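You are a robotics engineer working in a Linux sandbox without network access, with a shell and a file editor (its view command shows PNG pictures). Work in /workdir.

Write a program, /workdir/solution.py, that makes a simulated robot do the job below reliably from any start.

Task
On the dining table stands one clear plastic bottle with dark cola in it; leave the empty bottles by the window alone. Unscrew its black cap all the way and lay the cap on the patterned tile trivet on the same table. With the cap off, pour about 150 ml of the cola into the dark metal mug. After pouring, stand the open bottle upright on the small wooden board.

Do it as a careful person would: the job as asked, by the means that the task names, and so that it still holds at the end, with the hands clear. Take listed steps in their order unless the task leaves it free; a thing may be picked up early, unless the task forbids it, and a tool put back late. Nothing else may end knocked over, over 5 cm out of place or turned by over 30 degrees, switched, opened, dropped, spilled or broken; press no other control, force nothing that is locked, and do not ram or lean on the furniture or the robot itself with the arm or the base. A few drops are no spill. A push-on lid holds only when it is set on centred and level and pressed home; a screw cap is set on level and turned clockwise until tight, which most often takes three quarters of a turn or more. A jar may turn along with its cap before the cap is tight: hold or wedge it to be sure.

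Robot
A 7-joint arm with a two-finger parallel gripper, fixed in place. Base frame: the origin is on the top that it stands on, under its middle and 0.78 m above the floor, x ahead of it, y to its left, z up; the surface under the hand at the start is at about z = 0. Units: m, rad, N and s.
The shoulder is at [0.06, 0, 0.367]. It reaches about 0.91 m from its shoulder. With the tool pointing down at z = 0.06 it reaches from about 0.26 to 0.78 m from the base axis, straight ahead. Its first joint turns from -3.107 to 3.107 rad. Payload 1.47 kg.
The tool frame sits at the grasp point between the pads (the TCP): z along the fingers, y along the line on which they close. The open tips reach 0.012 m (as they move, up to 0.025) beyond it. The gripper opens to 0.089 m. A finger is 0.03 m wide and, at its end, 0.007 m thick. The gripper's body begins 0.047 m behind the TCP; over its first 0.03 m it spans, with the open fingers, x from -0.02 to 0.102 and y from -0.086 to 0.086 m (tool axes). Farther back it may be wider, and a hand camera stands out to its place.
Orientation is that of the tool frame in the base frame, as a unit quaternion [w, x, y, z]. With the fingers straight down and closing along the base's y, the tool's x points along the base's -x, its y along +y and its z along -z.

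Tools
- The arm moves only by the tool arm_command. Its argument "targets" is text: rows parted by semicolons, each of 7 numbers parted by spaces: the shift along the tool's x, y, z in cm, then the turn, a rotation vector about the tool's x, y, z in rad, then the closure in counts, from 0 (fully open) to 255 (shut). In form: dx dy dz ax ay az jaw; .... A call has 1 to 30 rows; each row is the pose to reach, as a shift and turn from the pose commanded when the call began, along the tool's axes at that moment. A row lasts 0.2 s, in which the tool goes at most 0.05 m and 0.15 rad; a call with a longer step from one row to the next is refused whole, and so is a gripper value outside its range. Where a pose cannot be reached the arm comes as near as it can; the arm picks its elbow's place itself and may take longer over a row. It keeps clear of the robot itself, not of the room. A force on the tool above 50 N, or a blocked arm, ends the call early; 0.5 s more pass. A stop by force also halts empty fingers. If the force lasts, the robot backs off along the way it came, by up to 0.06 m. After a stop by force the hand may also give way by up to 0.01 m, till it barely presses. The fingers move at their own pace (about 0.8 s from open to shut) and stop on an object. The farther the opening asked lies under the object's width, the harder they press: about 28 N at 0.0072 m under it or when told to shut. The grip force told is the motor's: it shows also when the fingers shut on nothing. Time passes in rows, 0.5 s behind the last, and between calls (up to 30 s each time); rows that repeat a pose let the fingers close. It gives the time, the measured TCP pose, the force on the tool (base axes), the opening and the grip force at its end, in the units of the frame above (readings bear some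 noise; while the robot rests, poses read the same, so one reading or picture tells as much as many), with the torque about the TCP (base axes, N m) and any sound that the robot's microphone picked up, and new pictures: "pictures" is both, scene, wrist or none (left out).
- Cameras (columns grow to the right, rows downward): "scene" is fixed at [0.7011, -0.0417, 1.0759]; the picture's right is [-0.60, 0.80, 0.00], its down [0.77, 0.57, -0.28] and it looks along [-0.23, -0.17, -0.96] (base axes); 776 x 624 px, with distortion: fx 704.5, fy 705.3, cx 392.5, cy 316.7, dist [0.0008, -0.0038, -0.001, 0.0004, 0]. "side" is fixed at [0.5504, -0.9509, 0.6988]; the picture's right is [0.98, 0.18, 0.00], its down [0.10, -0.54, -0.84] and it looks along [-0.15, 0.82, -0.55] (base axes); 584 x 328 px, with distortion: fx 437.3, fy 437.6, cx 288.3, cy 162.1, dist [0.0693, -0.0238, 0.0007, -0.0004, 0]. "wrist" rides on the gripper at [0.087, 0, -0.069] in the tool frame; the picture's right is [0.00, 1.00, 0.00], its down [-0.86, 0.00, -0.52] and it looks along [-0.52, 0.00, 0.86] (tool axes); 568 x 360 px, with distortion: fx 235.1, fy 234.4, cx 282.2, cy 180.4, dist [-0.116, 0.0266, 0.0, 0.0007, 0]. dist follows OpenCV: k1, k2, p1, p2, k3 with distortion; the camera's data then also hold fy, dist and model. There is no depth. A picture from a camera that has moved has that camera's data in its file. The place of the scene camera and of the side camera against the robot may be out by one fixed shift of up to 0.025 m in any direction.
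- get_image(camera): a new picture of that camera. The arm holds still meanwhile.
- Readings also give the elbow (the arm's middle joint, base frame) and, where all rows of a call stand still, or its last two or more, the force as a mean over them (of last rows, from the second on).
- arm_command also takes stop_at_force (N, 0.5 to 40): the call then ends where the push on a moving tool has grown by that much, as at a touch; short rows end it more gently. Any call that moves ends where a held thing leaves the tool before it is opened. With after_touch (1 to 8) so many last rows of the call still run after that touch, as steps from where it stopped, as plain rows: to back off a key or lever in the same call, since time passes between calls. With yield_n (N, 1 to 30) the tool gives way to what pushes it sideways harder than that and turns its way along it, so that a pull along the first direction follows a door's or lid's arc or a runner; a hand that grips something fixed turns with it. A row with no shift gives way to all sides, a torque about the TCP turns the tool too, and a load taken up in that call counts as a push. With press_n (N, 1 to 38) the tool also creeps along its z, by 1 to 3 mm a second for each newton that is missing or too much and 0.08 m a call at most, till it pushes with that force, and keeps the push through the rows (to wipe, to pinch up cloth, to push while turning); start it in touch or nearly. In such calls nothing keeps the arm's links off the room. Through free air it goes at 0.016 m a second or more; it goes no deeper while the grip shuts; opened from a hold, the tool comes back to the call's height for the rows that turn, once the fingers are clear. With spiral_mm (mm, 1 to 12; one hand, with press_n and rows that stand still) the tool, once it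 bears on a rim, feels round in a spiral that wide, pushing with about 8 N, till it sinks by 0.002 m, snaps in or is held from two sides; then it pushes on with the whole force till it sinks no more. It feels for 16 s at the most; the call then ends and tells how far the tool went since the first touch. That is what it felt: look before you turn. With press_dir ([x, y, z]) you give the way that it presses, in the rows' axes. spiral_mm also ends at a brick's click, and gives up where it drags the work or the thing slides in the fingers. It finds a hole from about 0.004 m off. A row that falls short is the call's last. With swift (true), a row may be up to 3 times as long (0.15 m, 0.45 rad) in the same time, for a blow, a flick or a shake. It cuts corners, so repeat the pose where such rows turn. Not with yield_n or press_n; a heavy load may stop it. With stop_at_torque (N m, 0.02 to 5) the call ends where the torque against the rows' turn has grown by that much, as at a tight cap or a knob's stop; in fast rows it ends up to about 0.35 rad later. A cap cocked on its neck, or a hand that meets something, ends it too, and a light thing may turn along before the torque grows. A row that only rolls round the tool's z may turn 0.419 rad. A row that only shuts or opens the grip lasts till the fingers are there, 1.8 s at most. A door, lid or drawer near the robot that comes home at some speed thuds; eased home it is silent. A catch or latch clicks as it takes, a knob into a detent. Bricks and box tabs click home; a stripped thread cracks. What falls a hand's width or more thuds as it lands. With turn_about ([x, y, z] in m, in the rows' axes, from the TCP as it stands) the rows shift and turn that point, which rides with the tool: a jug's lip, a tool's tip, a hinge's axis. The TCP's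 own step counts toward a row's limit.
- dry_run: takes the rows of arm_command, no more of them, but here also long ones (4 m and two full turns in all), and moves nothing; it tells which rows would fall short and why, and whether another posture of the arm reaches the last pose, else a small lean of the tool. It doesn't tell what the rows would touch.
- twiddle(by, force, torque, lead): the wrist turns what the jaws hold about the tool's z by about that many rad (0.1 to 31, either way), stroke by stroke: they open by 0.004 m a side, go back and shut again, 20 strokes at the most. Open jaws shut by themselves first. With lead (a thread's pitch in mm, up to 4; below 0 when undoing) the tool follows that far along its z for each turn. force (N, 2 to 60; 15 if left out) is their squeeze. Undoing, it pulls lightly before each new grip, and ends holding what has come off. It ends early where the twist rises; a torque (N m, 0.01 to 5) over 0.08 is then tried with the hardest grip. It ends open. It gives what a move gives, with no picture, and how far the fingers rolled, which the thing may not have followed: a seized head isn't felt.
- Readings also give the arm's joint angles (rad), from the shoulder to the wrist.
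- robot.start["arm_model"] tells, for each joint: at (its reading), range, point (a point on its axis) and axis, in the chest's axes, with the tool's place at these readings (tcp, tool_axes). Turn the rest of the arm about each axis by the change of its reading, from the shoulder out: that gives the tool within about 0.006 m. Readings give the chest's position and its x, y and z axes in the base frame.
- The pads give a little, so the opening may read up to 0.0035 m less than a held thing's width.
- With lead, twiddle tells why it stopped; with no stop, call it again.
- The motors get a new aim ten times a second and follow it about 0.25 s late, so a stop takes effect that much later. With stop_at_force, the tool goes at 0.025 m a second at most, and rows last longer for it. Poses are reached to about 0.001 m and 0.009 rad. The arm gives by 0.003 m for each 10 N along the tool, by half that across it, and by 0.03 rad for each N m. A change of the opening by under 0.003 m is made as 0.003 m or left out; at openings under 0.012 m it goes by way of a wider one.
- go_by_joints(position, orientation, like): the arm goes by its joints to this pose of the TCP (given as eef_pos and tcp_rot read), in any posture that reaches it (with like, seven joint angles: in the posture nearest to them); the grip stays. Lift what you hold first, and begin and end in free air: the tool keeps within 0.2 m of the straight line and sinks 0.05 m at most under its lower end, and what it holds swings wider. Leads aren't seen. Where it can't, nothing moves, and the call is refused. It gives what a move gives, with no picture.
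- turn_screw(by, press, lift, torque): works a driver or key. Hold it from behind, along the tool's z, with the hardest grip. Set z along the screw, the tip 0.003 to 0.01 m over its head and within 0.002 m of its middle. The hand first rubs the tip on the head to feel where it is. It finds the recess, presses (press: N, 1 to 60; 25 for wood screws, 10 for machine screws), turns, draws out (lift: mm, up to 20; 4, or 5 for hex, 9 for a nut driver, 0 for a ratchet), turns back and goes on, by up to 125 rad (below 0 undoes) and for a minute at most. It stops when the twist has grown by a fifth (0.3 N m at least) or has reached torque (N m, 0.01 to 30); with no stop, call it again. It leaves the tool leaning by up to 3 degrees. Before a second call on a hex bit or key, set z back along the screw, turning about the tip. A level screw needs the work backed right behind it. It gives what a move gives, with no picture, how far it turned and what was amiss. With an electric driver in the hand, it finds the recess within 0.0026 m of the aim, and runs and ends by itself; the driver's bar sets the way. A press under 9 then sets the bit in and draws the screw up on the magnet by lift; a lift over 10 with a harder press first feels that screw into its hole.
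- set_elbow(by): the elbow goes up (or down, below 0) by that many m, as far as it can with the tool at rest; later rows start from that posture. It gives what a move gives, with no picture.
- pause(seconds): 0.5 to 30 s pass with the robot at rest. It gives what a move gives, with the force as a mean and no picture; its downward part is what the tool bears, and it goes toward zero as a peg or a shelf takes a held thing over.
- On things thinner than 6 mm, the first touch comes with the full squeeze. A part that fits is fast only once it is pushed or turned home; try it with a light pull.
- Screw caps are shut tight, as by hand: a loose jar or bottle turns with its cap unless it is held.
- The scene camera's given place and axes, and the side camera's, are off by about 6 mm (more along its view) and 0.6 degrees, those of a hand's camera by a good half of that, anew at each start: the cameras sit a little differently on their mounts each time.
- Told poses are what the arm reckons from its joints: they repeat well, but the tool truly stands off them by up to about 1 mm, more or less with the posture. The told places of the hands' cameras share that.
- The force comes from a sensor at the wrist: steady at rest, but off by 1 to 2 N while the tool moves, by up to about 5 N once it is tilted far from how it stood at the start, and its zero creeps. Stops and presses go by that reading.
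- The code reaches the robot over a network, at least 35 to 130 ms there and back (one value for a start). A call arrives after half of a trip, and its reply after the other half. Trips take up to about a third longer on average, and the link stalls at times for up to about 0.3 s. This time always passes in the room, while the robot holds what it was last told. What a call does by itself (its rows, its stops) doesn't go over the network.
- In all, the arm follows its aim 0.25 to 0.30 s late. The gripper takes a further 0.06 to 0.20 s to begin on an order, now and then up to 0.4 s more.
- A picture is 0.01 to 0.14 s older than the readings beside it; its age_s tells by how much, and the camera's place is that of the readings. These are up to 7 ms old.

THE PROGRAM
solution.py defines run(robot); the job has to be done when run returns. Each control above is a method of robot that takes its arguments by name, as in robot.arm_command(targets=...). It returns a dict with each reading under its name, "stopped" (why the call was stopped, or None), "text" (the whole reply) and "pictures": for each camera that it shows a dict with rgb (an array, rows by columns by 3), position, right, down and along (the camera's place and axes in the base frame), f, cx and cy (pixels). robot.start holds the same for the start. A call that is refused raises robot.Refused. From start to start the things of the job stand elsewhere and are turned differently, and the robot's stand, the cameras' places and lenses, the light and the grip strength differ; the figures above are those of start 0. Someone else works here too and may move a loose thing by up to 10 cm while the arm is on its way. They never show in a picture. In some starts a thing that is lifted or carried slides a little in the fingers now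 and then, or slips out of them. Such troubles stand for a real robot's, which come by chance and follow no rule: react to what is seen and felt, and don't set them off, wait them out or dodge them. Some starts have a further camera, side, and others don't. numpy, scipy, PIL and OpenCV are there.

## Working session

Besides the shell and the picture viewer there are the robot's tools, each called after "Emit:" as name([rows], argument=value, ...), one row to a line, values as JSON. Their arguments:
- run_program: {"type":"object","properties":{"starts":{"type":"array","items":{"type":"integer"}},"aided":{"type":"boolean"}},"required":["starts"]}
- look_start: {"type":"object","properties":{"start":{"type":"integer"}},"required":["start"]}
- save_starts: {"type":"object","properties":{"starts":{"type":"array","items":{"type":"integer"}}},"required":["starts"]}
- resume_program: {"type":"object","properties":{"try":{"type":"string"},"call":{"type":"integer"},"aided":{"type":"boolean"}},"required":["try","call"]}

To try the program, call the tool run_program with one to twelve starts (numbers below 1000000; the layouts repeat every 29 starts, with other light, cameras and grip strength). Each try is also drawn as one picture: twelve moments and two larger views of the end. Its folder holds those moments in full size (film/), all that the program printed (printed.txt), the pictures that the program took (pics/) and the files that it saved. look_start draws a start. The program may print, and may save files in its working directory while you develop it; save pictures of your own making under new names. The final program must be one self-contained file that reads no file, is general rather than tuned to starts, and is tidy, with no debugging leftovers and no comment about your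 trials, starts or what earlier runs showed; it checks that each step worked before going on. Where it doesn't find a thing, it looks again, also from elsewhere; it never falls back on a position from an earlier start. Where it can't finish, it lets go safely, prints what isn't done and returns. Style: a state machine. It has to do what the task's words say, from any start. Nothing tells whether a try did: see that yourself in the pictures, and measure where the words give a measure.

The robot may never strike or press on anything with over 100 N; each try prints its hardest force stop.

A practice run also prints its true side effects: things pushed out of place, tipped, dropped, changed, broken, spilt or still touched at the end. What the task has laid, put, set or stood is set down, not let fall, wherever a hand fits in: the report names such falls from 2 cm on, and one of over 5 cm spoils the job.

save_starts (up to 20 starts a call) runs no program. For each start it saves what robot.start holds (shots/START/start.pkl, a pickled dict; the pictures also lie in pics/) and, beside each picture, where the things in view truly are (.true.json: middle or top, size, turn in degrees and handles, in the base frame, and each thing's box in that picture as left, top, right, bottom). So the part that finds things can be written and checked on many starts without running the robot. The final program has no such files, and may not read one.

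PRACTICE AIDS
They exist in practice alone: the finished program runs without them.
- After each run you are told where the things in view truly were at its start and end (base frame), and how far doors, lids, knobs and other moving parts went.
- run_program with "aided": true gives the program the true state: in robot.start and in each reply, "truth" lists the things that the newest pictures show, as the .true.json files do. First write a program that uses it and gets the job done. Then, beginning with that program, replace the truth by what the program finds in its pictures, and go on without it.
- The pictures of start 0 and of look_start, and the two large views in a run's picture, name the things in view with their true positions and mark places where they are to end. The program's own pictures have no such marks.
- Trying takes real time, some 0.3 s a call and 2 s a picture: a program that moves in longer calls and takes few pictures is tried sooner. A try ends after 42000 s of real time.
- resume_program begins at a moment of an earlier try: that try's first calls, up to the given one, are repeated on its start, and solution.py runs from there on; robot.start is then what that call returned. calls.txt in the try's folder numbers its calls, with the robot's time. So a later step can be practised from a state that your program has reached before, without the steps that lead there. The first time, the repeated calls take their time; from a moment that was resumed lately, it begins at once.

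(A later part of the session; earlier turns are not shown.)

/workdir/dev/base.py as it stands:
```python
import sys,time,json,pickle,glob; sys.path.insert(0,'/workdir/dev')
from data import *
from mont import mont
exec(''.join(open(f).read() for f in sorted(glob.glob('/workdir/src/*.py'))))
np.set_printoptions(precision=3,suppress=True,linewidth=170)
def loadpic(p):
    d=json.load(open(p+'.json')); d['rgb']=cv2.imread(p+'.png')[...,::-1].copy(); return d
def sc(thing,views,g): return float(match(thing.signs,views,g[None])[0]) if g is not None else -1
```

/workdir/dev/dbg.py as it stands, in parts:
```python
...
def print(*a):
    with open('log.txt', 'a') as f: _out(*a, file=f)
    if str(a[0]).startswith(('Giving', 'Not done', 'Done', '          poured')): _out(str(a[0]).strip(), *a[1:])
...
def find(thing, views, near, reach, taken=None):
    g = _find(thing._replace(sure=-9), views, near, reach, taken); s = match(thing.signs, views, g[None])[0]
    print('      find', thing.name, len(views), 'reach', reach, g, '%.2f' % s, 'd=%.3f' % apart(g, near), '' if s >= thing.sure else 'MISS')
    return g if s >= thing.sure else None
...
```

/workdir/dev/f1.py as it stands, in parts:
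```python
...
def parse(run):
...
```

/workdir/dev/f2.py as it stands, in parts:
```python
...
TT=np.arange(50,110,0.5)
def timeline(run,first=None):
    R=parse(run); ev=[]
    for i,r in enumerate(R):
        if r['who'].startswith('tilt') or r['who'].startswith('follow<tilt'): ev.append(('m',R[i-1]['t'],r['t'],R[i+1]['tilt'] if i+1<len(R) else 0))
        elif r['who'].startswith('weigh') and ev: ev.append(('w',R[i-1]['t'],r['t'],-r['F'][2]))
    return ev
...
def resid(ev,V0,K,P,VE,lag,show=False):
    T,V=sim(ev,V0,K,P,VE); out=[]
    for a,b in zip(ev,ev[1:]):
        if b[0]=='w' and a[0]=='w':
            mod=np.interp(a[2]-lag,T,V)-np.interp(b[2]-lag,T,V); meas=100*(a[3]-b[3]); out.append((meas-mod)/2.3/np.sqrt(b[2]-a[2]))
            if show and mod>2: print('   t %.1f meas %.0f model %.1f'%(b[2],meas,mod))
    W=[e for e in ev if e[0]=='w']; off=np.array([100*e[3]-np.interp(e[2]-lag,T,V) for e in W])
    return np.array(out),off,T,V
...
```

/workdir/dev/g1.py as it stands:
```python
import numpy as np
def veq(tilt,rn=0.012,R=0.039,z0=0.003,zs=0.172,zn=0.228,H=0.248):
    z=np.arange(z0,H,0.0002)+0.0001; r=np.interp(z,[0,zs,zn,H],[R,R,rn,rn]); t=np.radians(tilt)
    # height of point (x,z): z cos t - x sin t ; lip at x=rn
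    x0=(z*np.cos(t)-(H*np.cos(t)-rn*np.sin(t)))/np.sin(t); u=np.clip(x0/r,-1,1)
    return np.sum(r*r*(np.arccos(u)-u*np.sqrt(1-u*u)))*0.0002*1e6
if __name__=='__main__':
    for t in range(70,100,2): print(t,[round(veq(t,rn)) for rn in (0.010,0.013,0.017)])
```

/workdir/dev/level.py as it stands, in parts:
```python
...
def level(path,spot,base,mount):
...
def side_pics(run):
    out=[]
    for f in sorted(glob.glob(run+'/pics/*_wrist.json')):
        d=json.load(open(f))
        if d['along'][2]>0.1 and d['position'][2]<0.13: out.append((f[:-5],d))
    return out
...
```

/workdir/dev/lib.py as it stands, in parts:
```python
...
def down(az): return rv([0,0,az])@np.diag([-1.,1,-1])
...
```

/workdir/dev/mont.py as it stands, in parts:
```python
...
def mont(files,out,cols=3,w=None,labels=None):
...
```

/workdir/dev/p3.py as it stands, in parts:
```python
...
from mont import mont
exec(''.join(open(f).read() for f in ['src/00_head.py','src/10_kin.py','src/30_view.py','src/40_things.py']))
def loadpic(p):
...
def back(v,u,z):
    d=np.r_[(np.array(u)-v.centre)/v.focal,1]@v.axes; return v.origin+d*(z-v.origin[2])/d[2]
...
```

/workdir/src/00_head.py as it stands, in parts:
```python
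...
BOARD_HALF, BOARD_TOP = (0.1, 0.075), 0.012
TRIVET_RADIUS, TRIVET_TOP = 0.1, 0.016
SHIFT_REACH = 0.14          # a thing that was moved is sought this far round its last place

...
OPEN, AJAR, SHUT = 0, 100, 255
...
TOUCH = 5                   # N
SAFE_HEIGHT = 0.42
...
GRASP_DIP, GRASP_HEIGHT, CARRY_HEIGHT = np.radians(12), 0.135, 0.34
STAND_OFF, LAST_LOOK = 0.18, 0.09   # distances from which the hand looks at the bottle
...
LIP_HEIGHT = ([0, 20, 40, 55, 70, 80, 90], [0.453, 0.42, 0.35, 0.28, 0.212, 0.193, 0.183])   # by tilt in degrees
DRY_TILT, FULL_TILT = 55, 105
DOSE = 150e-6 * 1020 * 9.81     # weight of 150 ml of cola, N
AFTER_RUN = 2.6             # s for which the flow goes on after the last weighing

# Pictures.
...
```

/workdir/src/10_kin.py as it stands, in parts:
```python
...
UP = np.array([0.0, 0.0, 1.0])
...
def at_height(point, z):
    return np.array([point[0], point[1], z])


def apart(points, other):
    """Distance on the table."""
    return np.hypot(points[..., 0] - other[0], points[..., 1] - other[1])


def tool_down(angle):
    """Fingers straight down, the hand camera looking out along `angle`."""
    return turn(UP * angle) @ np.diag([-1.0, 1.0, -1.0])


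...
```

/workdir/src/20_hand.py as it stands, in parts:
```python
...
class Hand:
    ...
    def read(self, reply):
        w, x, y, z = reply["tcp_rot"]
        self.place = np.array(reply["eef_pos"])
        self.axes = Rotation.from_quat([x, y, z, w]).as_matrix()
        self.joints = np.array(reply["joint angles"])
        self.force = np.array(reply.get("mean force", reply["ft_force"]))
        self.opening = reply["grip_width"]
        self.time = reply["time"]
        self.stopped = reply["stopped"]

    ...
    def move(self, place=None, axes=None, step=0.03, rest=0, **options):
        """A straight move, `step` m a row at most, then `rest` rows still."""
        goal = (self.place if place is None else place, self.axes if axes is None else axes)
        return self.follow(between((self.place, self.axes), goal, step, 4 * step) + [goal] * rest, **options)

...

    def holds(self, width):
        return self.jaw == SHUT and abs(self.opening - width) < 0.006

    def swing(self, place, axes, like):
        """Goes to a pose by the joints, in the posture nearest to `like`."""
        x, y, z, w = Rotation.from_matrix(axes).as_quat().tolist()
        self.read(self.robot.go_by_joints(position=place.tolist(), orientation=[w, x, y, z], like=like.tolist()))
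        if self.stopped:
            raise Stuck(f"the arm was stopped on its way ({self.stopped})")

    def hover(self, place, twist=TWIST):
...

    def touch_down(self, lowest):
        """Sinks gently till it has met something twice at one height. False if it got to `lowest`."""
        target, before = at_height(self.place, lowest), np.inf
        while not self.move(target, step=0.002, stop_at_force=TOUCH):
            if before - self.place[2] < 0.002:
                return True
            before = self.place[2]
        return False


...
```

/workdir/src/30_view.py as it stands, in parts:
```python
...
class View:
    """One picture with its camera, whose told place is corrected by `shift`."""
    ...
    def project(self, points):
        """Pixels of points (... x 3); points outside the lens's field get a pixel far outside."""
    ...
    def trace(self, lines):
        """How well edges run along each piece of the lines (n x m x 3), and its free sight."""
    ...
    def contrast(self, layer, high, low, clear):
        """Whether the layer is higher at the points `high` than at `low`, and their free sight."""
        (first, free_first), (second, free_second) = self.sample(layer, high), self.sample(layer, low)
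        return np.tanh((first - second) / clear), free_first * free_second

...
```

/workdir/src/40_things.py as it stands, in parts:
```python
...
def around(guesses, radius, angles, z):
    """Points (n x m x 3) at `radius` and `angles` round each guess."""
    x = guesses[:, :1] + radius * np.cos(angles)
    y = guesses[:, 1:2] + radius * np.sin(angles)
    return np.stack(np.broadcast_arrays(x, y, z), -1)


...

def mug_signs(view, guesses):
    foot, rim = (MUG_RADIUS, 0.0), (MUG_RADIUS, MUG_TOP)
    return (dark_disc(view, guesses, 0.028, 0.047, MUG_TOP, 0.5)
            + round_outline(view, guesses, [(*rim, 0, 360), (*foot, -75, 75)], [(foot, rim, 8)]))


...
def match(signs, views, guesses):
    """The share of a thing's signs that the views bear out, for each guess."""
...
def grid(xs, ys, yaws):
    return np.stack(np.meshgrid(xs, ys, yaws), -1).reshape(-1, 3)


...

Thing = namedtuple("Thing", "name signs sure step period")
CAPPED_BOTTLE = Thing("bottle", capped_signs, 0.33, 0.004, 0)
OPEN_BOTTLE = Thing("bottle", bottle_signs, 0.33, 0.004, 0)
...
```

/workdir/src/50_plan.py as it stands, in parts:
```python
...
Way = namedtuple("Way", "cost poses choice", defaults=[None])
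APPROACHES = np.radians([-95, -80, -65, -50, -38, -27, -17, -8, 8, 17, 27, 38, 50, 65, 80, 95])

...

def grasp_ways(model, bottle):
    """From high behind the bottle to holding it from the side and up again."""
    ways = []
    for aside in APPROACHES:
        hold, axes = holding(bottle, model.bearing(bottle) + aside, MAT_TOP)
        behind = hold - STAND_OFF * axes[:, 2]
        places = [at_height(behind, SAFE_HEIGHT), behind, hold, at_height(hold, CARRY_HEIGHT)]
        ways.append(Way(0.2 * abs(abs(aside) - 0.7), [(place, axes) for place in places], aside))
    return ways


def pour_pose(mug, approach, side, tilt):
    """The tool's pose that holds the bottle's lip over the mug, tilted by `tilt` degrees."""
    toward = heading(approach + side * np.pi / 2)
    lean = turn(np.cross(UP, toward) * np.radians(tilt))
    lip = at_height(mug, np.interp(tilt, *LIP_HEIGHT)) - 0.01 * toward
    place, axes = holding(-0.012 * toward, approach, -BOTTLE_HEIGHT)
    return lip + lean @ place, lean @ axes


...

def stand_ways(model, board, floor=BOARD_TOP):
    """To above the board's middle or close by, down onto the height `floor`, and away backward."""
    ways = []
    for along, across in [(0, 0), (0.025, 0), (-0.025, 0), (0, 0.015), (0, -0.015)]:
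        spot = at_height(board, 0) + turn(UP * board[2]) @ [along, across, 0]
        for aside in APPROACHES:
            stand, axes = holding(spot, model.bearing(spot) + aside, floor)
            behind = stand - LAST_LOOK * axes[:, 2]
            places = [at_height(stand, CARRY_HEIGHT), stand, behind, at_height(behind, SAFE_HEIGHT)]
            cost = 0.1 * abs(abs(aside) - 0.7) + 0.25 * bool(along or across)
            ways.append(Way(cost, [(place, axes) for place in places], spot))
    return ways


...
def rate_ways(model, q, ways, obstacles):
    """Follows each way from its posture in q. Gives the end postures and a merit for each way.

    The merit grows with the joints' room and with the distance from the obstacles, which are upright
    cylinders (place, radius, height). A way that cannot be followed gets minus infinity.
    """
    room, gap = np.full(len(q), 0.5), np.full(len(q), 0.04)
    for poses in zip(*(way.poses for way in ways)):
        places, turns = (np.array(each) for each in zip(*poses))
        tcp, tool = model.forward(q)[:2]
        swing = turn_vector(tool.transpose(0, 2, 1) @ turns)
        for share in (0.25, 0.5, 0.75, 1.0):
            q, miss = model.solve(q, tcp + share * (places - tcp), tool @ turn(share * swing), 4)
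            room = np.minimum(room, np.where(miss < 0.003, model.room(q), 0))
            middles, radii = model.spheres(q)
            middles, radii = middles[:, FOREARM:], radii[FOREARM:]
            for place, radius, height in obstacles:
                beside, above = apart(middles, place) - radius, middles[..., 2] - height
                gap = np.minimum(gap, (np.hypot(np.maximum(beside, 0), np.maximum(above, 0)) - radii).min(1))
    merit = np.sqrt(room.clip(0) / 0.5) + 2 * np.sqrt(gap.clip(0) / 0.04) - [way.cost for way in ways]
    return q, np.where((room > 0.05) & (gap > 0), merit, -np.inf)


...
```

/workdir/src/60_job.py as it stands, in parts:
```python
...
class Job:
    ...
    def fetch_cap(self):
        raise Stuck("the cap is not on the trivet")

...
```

View /workdir/view/a.png

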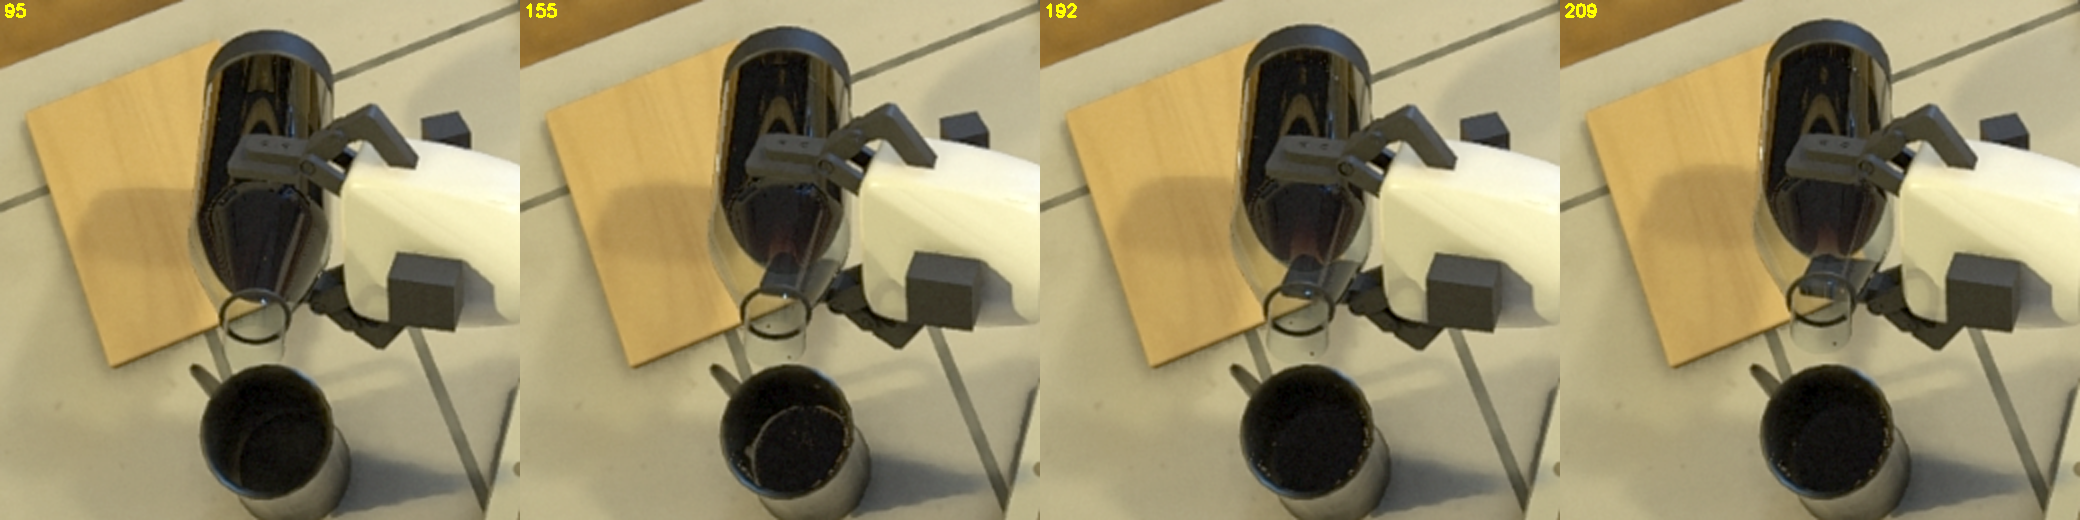

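```bash
cd /workdir; cat > dev/f3.py <<'EOF'
import sys; sys.path.insert(0,'/workdir/dev')
from f2 import *
import f2
def sim(ev,V0,K,P,VE,lag=0.5,dt=0.05):
    ts=[ev[0][1]]; an=[0]
    for e in ev:
        if e[0]=='m': ts+=[max(e[1]+0.35,e[2]-0.25-0.2*np.ceil(abs(e[3]-an[-1])/3.5+.01)),e[2]-0.25]; an+=[an[-1],e[3]]
    T=np.arange(ts[0],ev[-1][2]+1,dt); th=np.interp(T,ts,an); V=np.empty(len(T)); v=V0
    for i,x in enumerate(th):
        V[i]=v
        if x>70:
            e=x-np.interp(-v,-VE,TT)
            if e>0: v-=dt*K*e**P
    return T,V
f2.sim=sim
if __name__=='__main__':
    ev=timeline('runs/014_start40')
    for rn in (0.014,0.016):
        VE=np.array([veq(t,rn) for t in TT])
        for lag in (0.3,0.5,0.7):
            r=least_squares(lambda p: resid(ev,p[0],p[1],p[2],VE,lag)[0],[veq(78,rn),3,1.5],x_scale=[10,.2,.1])
            res,off,T,V=resid(ev,*r.x,VE,lag)
            print(rn,lag,r.x.round(2),'chi %.1f/%d'%(2*r.cost,len(res)),'V',-np.diff([round(np.interp(t,T,V)) for t in (170,313,365,408)]))
    print([(t,round(veq(t,0.016))) for t in (60,66,70,74,76,78,80,82,86,90,94,98,102)])
EOF
python3 dev/f3.py
cat > dev/l3.py <<'EOF'
exec(open('/workdir/dev/level.py').read().split("if __name__")[0])
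RC=0.039
def level_signs(view,g):
    facing=np.arctan2(view.origin[1]-g[:,1:2],view.origin[0]-g[:,:1]); an=facing+np.radians(np.arange(-55,56,5.)); z=g[:,2:]
    return [view.contrast(view.light,around(g,RC,an,z+d),around(g,RC,an,z-d),0.4) for d in (0.002,0.008)]+[view.trace(around(g,RC,an,z))]
def tool_of(d):
    R=np.array([d['right'],d['down'],d['along']]); y=R[0]; z=R[2]*0.857+R[1]*-0.515; z/=np.linalg.norm(z); x=np.cross(y,z)
    return np.array(d['position'])-0.087*x+0.069*z,np.c_[x,y,z]
ims=[]
for s in (29,34,37,38,39,40,53):
    run='runs/013_start%d'%s; P=side_pics(run); first=[p for p in P if p[1]['position'][2]<0.095][0]; out=[]
    for (path,_),floor in ((first,.005),(P[-1],.012)):
        d=loadpic(path); v=View(d); p,A=tool_of(d); a=A[:,2]*[1,1,0]; a/=np.linalg.norm(a); c=p+0.09*A[:,2]+0.004*a
        g=find(OPEN_BOTTLE._replace(sure=-1),[v],c,0.02); c=c+A[:,1]*(A[:,1]@(g-c))
        G=grid([c[0]],[c[1]],np.arange(0.05,0.18,0.0003)); sc_=match(level_signs,[v],G); k=sc_.argmax(); second=sc_[np.abs(G[:,2]-G[k,2])>0.005].max()
        out.append((G[k,2]-floor,sc_[k],second))
        im=(255*(d['rgb'][...,::-1]/255.)**0.55).astype(np.uint8).copy(); f=np.arctan2(v.origin[1]-c[1],v.origin[0]-c[0])
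        im=cv2.resize(im,None,fx=2,fy=2,interpolation=cv2.INTER_CUBIC)
        for q in v.project(around(G[k][None],RC,f+np.radians([-60,0,60.]),G[k,2]))[0]: cv2.circle(im,(int(2*q[0]+.5),int(2*q[1]+.5)),2,(0,0,255),-1)
        ims.append(im[60:600,420:720][::-1,::-1].copy())
    print(s,np.round(out,4).tolist(),'%.0f ml'%((out[0][0]-out[1][0])*4800))
mont(ims,'view/a.png',7,None)
EOF
python3 dev/l3.py
```

```text
0.014 0.3 [725.97   2.98   1.74] chi 181.3/154 V [ 50 147 183]
0.014 0.5 [736.25   1.45   2.03] chi 180.1/154 V [ 52 136 177]
0.014 0.7 [739.44   1.09   2.04] chi 181.6/154 V [ 52 127 166]
0.016 0.3 [703.07   2.63   1.79] chi 182.4/154 V [ 50 149 182]
0.016 0.5 [714.98   1.2    2.11] chi 181.2/154 V [ 53 136 179]
0.016 0.7 [718.08   0.94   2.1 ] chi 183.0/154 V [ 53 128 166]
[(60, 917), (66, 880), (70, 841), (74, 781), (76, 738), (78, 680), (80, 609), (82, 533), (86, 375), (90, 223), (94, 94), (98, 26), (102, 5)]
29 [[0.1494, 0.9439, 0.344], [0.113, 0.8871, 0.3028]] 175 ml
34 [[0.1212, 0.9824, 0.3765], [0.0929, 0.8523, 0.6837]] 136 ml
37 [[0.1365, 0.7592, 0.3267], [0.1094, 0.9803, 0.3351]] 130 ml
38 [[0.1242, 0.9089, 0.3642], [0.0917, 0.8896, 0.5408]] 156 ml
39 [[0.1233, 0.7616, 0.3249], [0.0866, 0.9186, 0.4165]] 176 ml
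40 [[0.1491, 0.9036, 0.3327], [0.1109, 0.7682, 0.4362]] 183 ml
53 [[0.1551, 0.9344, 0.4714], [0.1244, 0.7848, 0.6887]] 147 ml
```

View /workdir/view/a.png

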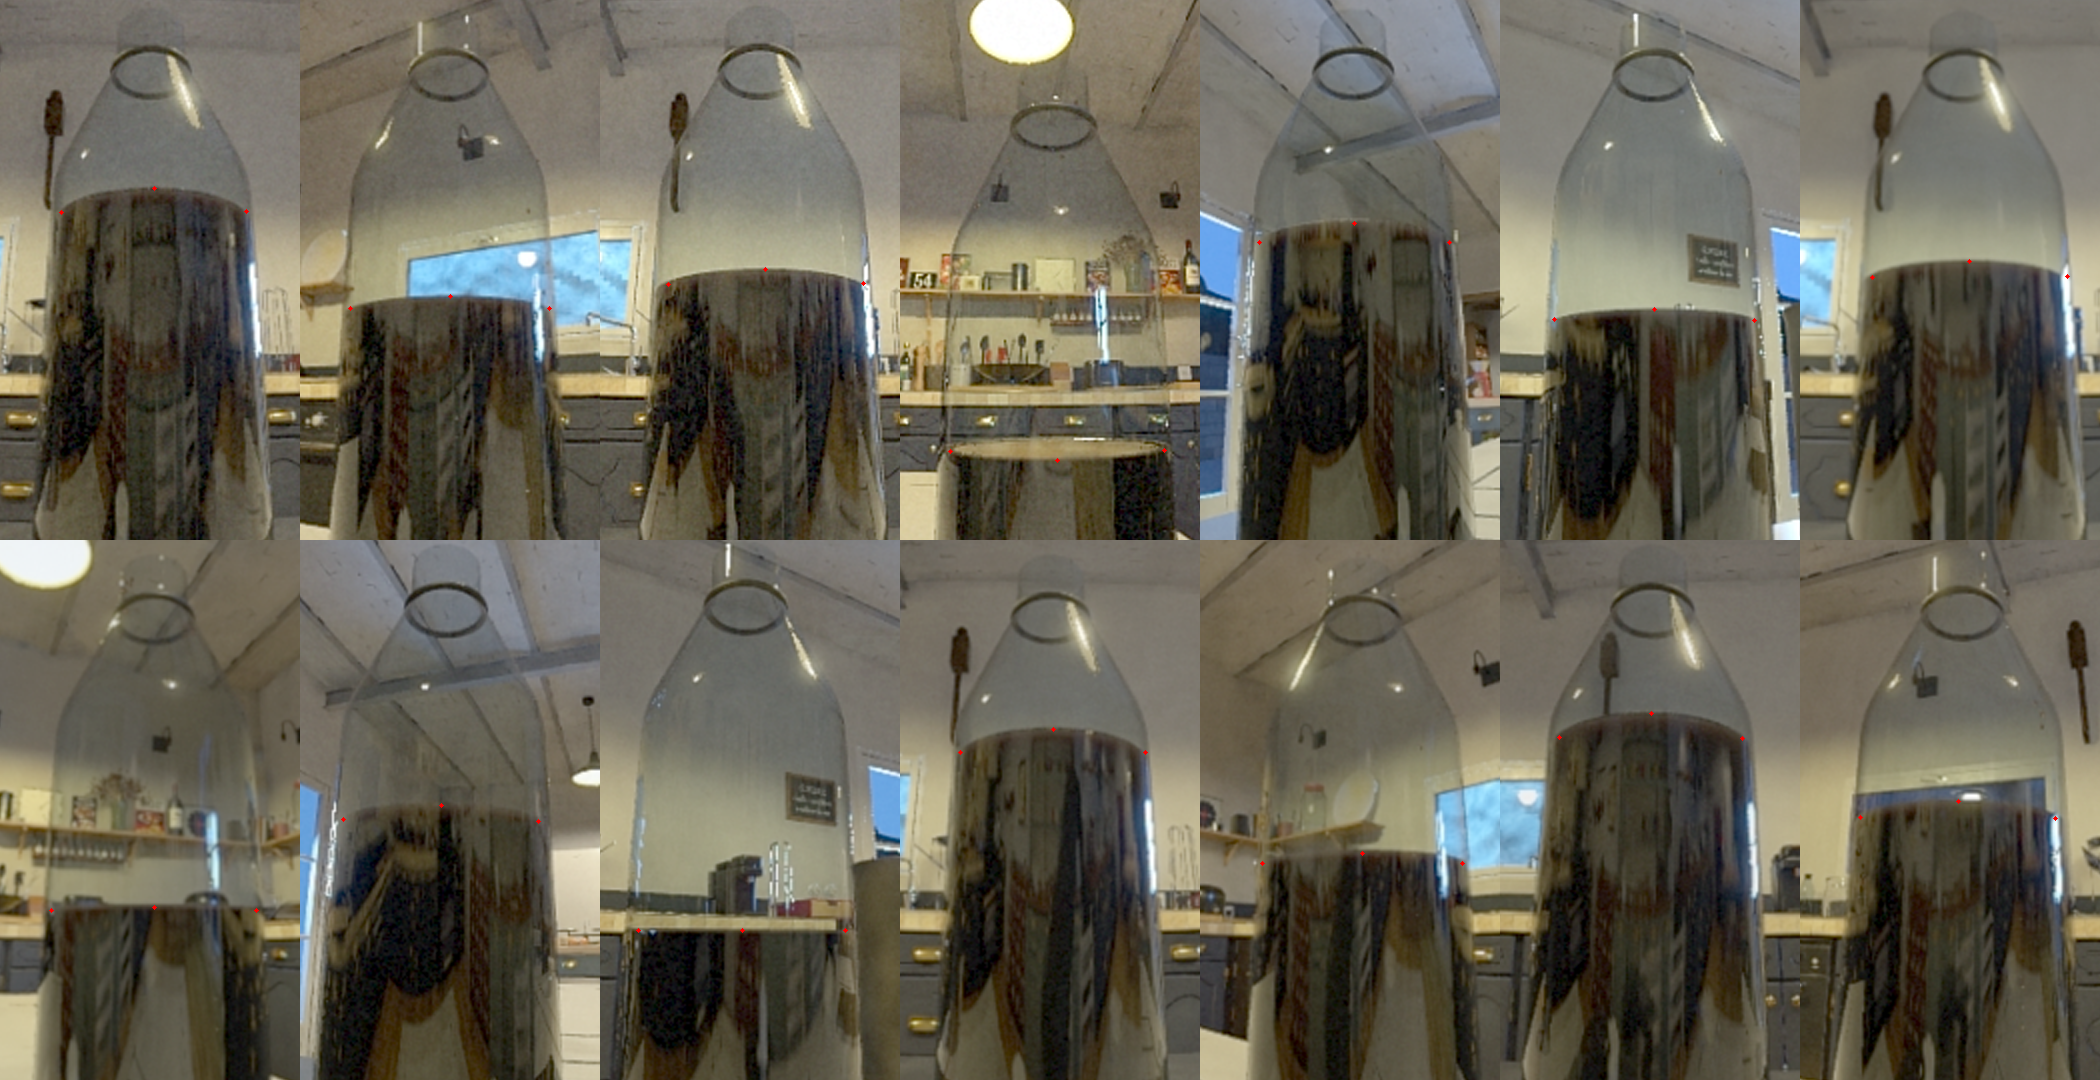

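```bash
cd /workdir; grep -A5 -E "^   \. (373.8|324.2|340.1|390.0|173.0|202.0)" runs/014_start40/log.txt | sed -e 's/ M \[.*q/ q/' -e 's/<[a-z<]*//' | cut -c1-150; python3 - <<'EOF'
import sys; sys.path.insert(0,'dev')
from f1 import *
d=[]
for run in sorted(glob.glob('runs/013_*'))+['runs/012_start1']:
    R=parse(run)
    for a,b in zip(R,R[1:]):
        if b['who'].startswith('weigh<dose'): d.append(b['t']-a['t'])
print(np.unique(np.round(d,1),return_counts=True))
EOF
```

```text
   . 173.0 tilt [0.4526 0.3083 0.2252] F [-0.3  0.  -9.3] q [0.   0.34 0.26 2.48 1.98 1.23 1.23]  
      tilt 55.0 -> 54.77
   . 174.0 weigh [0.4524 0.3083 0.2252] F [-0.28  0.07 -9.12] q [0.   0.34 0.26 2.48 1.98 1.23 1.23]  
   . 175.1 weigh [0.4524 0.3083 0.2252] F [-0.28  0.06 -9.09] q [0.   0.34 0.26 2.48 1.98 1.23 1.23]  
   . 176.2 weigh [0.4524 0.3083 0.2252] F [-0.33  0.08 -9.08] q [0.   0.34 0.26 2.48 1.98 1.23 1.23]  
   . 177.3 weigh [0.4524 0.3083 0.2252] F [-0.33  0.05 -9.1 ] q [0.   0.34 0.26 2.48 1.98 1.23 1.23]  
--
   . 202.0 tilt [0.4457 0.3097 0.2004] F [ 0.1 -0.2 -9.9] q [-0.01  0.45  0.25  2.46  1.96  1.28  1.31]  
      tilt 64.0 -> 63.97
   . 203.1 weigh [0.4453 0.3102 0.2009] F [-0.13  0.07 -9.16] q [-0.01  0.45  0.26  2.46  1.96  1.28  1.31]  
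   . 204.2 weigh [0.4453 0.3102 0.2009] F [-0.13  0.05 -9.16] q [-0.01  0.45  0.26  2.46  1.96  1.28  1.31]  
   . 205.2 weigh [0.4453 0.3102 0.2009] F [-0.13  0.02 -9.15] q [-0.01  0.45  0.26  2.46  1.96  1.28  1.31]  
   . 206.3 weigh [0.4453 0.3102 0.2009] F [-0.16  0.04 -9.11] q [-0.01  0.45  0.26  2.46  1.96  1.28  1.31]  
--
   . 324.2 tilt [0.4529 0.3065 0.2243] F [ 0.4 -0.3 -8.9] q [0.   0.34 0.26 2.48 1.98 1.23 1.23]  
      tilt 55.0 -> 54.51
   . 325.3 weigh [0.4527 0.3066 0.2246] F [ 0.14 -0.17 -8.63] q [0.   0.34 0.26 2.48 1.98 1.23 1.23]  
   . 326.4 weigh [0.4527 0.3066 0.2246] F [ 0.13 -0.18 -8.64] q [0.   0.34 0.26 2.48 1.98 1.23 1.23]  
   . 327.4 weigh [0.4527 0.3066 0.2246] F [ 0.14 -0.18 -8.62] q [0.   0.34 0.26 2.48 1.98 1.23 1.23]  
   . 328.5 weigh [0.4527 0.3066 0.2246] F [ 0.13 -0.19 -8.65] q [0.   0.34 0.26 2.48 1.98 1.23 1.23]  
--
   . 340.1 tilt [0.4387 0.3131 0.1895] F [-0.1 -0.1 -8.9] q [-0.05  0.55  0.28  2.44  1.93  1.35  1.58]  
      tilt 84.0 -> 83.87
   . 341.2 weigh [0.4389 0.313  0.1895] F [-0.05 -0.29 -8.5 ] q [-0.05  0.55  0.28  2.44  1.93  1.35  1.58]  
   . 342.3 weigh [0.4389 0.313  0.1896] F [-0.06 -0.28 -8.24] q [-0.05  0.55  0.28  2.44  1.93  1.35  1.58]  
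   . 343.3 weigh [0.4389 0.313  0.1896] F [-0.06 -0.27 -8.06] q [-0.05  0.55  0.28  2.44  1.93  1.35  1.58]  
   . 344.4 weigh [0.4389 0.313  0.1896] F [-0.07 -0.28 -7.97] q [-0.05  0.55  0.28  2.44  1.93  1.35  1.58]  
--
   . 373.8 tilt [0.4524 0.3073 0.2247] F [ 0.6 -0.5 -7.2] q [-0.    0.34  0.26  2.48  1.98  1.23  1.22]  
      tilt 55.0 -> 54.46
   . 374.9 weigh [0.452  0.3074 0.2245] F [ 0.46 -0.23 -7.21] q [-0.    0.34  0.26  2.48  1.98  1.23  1.23]  
   . 375.9 weigh [0.452  0.3075 0.2244] F [ 0.41 -0.28 -7.35] q [-0.    0.34  0.26  2.48  1.98  1.23  1.23]  
   . 377.0 weigh [0.452  0.3074 0.2244] F [ 0.4  -0.28 -7.33] q [-0.    0.34  0.26  2.48  1.98  1.23  1.23]  
   . 378.1 weigh [0.452  0.3075 0.2244] F [ 0.43 -0.27 -7.33] q [-0.    0.34  0.26  2.48  1.98  1.23  1.23]  
--
   . 390.0 tilt [0.4401 0.3129 0.1953] F [-0.1 -0.2 -7.1] q [-0.07  0.55  0.29  2.44  1.92  1.36  1.69]  
      tilt 90.0 -> 90.34
   . 391.1 weigh [0.4401 0.313  0.1953] F [-0.13 -0.3  -6.48] q [-0.07  0.55  0.29  2.44  1.92  1.36  1.69]  
   . 392.2 weigh [0.44   0.313  0.1954] F [-0.14 -0.28 -5.99] q [-0.07  0.55  0.29  2.44  1.92  1.36  1.69]  
   . 393.2 weigh [0.44   0.313  0.1954] F [-0.15 -0.23 -5.67] q [-0.07  0.55  0.29  2.44  1.92  1.36  1.69]  
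   . 394.7 tilt [0.4392 0.3131 0.1858] F [-0.1 -0.6 -5.7] q [-0.02  0.54  0.25  2.44  1.95  1.34  1.48]  
(array([1. , 1.1, 1.2, 1.3, 1.4, 1.6, 1.7, 1.8]), array([ 48, 198,  25,   7,   6,  12,   1,   1]))
```

```bash
cd /workdir; cp -r src src_v1
python3 - <<'EOF'
import re
def sub(path,old,new,count=1):
    s=open(path).read(); assert old in s,(path,old); open(path,'w').write(s.replace(old,new,count))

# ---------------- head
H='src/00_head.py'
sub(H,'''SHIFT_REACH = 0.14 ''','''COLA_RADIUS, EMPTY_WEIGHT = 0.039, 1.75
SHIFT_REACH = 0.14 ''')
sub(H,'''DRY_TILT, FULL_TILT = 55, 105
DOSE = 150e-6 * 1020 * 9.81     # weight of 150 ml of cola, N
AFTER_RUN = 2.6             # s for which the flow goes on after the last weighing
''','''DRY_TILT, FULL_TILT, TILT_STEP = 55, 100, 3.5
DOSE, ENOUGH = 150, 128     # ml
ML_PER_NEWTON = 100
BRIM = ([5, 26, 94, 223, 533, 680, 781, 880], [102, 98, 94, 90, 82, 78, 74, 66])   # ml held, tilt at which they run
FLOW_GAIN, FLOW_POWER = 1.6, 2.0    # ml a second, by the degrees of tilt beyond the brim
LAST_HEAD = 2.0             # degrees beyond the brim at which the pour is to end
ROW_TIME, ARM_LAG, SETTLING, WEIGHING_AGE = 0.2, 0.27, 0.5, 0.45    # s
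''')

# ---------------- hand
A='src/20_hand.py'
sub(A,'''        self.opening = reply["grip_width"]
''','''        self.twist = reply["moment"][2]
        self.opening = reply["grip_width"]
''')
sub(A,'''    def holds(self, width):
        return self.jaw == SHUT and abs(self.opening - width) < 0.006
''','''    def holds(self, width):
        return self.jaw == SHUT and abs(self.opening - width) < 0.006

    def is_empty(self):
        return self.jaw != SHUT or self.opening < 0.012

    def upright(self):
        """The tool's present turn, with the fingers exactly down."""
        return tool_down(np.arctan2(-self.axes[1, 0], -self.axes[0, 0]))
''')
sub(A,'''    def touch_down(self, lowest):
        """Sinks gently till it has met something twice at one height. False if it got to `lowest`."""
        target, before = at_height(self.place, lowest), np.inf
        while not self.move(target, step=0.002, stop_at_force=TOUCH):
            if before - self.place[2] < 0.002:
                return True
            before = self.place[2]
        return False
''','''    def touch_down(self, rest):
        """Sinks till it has met something twice at one height, gently near the pose `rest`, where that is due."""
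        place, axes = rest
        if self.place[2] > place[2] + 0.01:
            self.move(place + 0.008 * UP, axes, step=0.005, stop_at_force=TOUCH)
        before = np.inf
        while not self.move(place - 0.02 * UP, axes, step=0.002, stop_at_force=TOUCH):
            if before - self.place[2] < 0.002:
                return True
            before = self.place[2]
        return False
''')

# ---------------- things
T='src/40_things.py'
sub(T,'''def mug_signs(view, guesses):''','''def level_signs(view, guesses):
    """The cola's edge on the bottle's near wall; here a guess is (x, y, height)."""
    facing = np.arctan2(view.origin[1] - guesses[:, 1:2], view.origin[0] - guesses[:, :1])

    def arc(above):
        return around(guesses, COLA_RADIUS, facing + np.radians(np.arange(-55, 56, 5)), guesses[:, 2:] + above)

    return [view.trace(arc(0))] + [view.contrast(view.light, arc(gap), arc(-gap), 0.4) for gap in (0.002, 0.008)]


def mug_signs(view, guesses):''')
sub(T,'''Thing = namedtuple(''','''def cola_seen(view, bottle, floor):
    """The ml of cola in the bottle that stands on the height `floor`, or None if its level is not clear."""
    levels = np.arange(0.04, 0.17, 0.0003)
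    scores = match(level_signs, [view], grid(bottle[0], bottle[1], floor + levels))
    level = levels[scores.argmax()]
    clear = scores.max() > max(0.55, scores[np.abs(levels - level) > 0.005].max() + 0.1)
    return 1e6 * np.pi * COLA_RADIUS ** 2 * level if clear else None


Thing = namedtuple(''')

# ---------------- plan
P='src/50_plan.py'
sub(P,'''APPROACHES =''','''Obstacle = namedtuple("Obstacle", "place radius height half_sides", defaults=[0.0])
ROBOT_BASE = [Obstacle((0.06, 0.0), 0.09, 0.45), Obstacle((0.0, 0.025), 0.0, 0.1, (0.145, 0.18))]
APPROACHES =''')
sub(P,'''def grasp_ways(model, bottle):''','''def looking(hold, axes):
    """The place, level behind a hold, from which the hand camera sees the whole bottle."""
    return hold - LAST_LOOK * at_height(axes[:, 2], 0)


def grasp_ways(model, bottle):''')
sub(P,'''[at_height(behind, SAFE_HEIGHT), behind, hold, at_height(hold, CARRY_HEIGHT)]''','''[at_height(behind, SAFE_HEIGHT), behind, looking(hold, axes), hold, at_height(hold, CARRY_HEIGHT)]''')
sub(P,'- 0.01 * toward','- 0.006 * toward')
sub(P,'''def stand_ways(model, board, floor=BOARD_TOP):
    """To above the board's middle or close by, down onto the height `floor`, and away backward."""''','''def stand_ways(model, board):
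    """To above the board's middle or close by, down onto it, and away backward."""''')
sub(P,'''aside, floor)
            behind = stand - LAST_LOOK * axes[:, 2]''','''aside, BOARD_TOP)
            behind = looking(stand, axes)''')
sub(P,'''    The merit grows with the joints' room and with the distance from the obstacles, which are upright
    cylinders (place, radius, height). A way that cannot be followed gets minus infinity.''','''    The merit grows with the joints' room and with the distance from the obstacles, which are upright
    cylinders or boxes. A way that cannot be followed gets minus infinity.''')
sub(P,'''            for place, radius, height in obstacles:
                beside, above = apart(middles, place) - radius, middles[..., 2] - height
''','''            for place, radius, height, half_sides in obstacles:
                outside = np.maximum(np.abs(middles[..., :2] - place[:2]) - half_sides, 0)
                beside, above = apart(outside, (0, 0)) - radius, middles[..., 2] - height
''')
open('src/55_flow.py','w').write('''

# ------------------------------------------------------------------ the flow


class Flow:
    """Reckons what runs out of the bottle, for many guesses of what it held, and fits that to weighings.

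    The force sensor's error changes with every move, so only differences between weighings at rest
    count. The law of the flow bridges the time in which the arm moves.
    """

    def __init__(self, cola, now):
        offsets = np.arange(-200, 200, 1.0)
        self.held = cola + offsets
        self.gone = np.zeros_like(offsets)
        self.misfit = (offsets / 35) ** 2
        self.time, self.tilt = now, 0.0
        self.weighed = None

    def rates(self, tilt):
        return FLOW_GAIN * np.maximum(tilt - np.interp(self.held - self.gone, *BRIM), 0) ** FLOW_POWER

    def advance(self, now, tilt):
        """Goes on to the time `now`, while the tilt changes evenly to `tilt`."""
        steps = int(abs(now - self.time) / 0.03) + 1
        for each in np.linspace(self.tilt, tilt, steps + 1)[1:]:
            self.gone = self.gone + self.rates(each) * max(now - self.time, 0) / steps
        self.time, self.tilt = now, tilt

    def tilted(self, tilt, rows, now):
        """Takes in a move of so many rows, whose reply came at `now`."""
        arrived = now - SETTLING + ARM_LAG
        self.advance(arrived - rows * ROW_TIME, self.tilt)
        self.advance(arrived, tilt)
        self.weighed = None

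    def weigh(self, weight, now):
        self.advance(now - WEIGHING_AGE, self.tilt)
        errors = ML_PER_NEWTON * weight + self.gone
        if self.weighed is not None:
            self.misfit += 4 * np.log1p(((errors - self.weighed) / 5) ** 2)
        self.weighed = errors

    def likely(self, values):
        return np.average(values, weights=np.exp((self.misfit.min() - self.misfit) / 2))

    def tilt_for(self, wanted):
        """The tilt at which the flow has become gentle when `wanted` ml are gone."""
        return min(np.interp(self.likely(self.held) - wanted, *BRIM) + LAST_HEAD, FULL_TILT)

    def seconds_left(self, wanted):
        """How long after the last weighing's reply the bottle has to be told to tilt back."""
        rate = 0.85 * self.likely(self.rates(self.tilt))
        return (wanted - self.likely(self.gone)) / max(rate, 0.5) - WEIGHING_AGE - ARM_LAG - ROW_TIME / 2
''')
EOF
```

```text
(no output)
```

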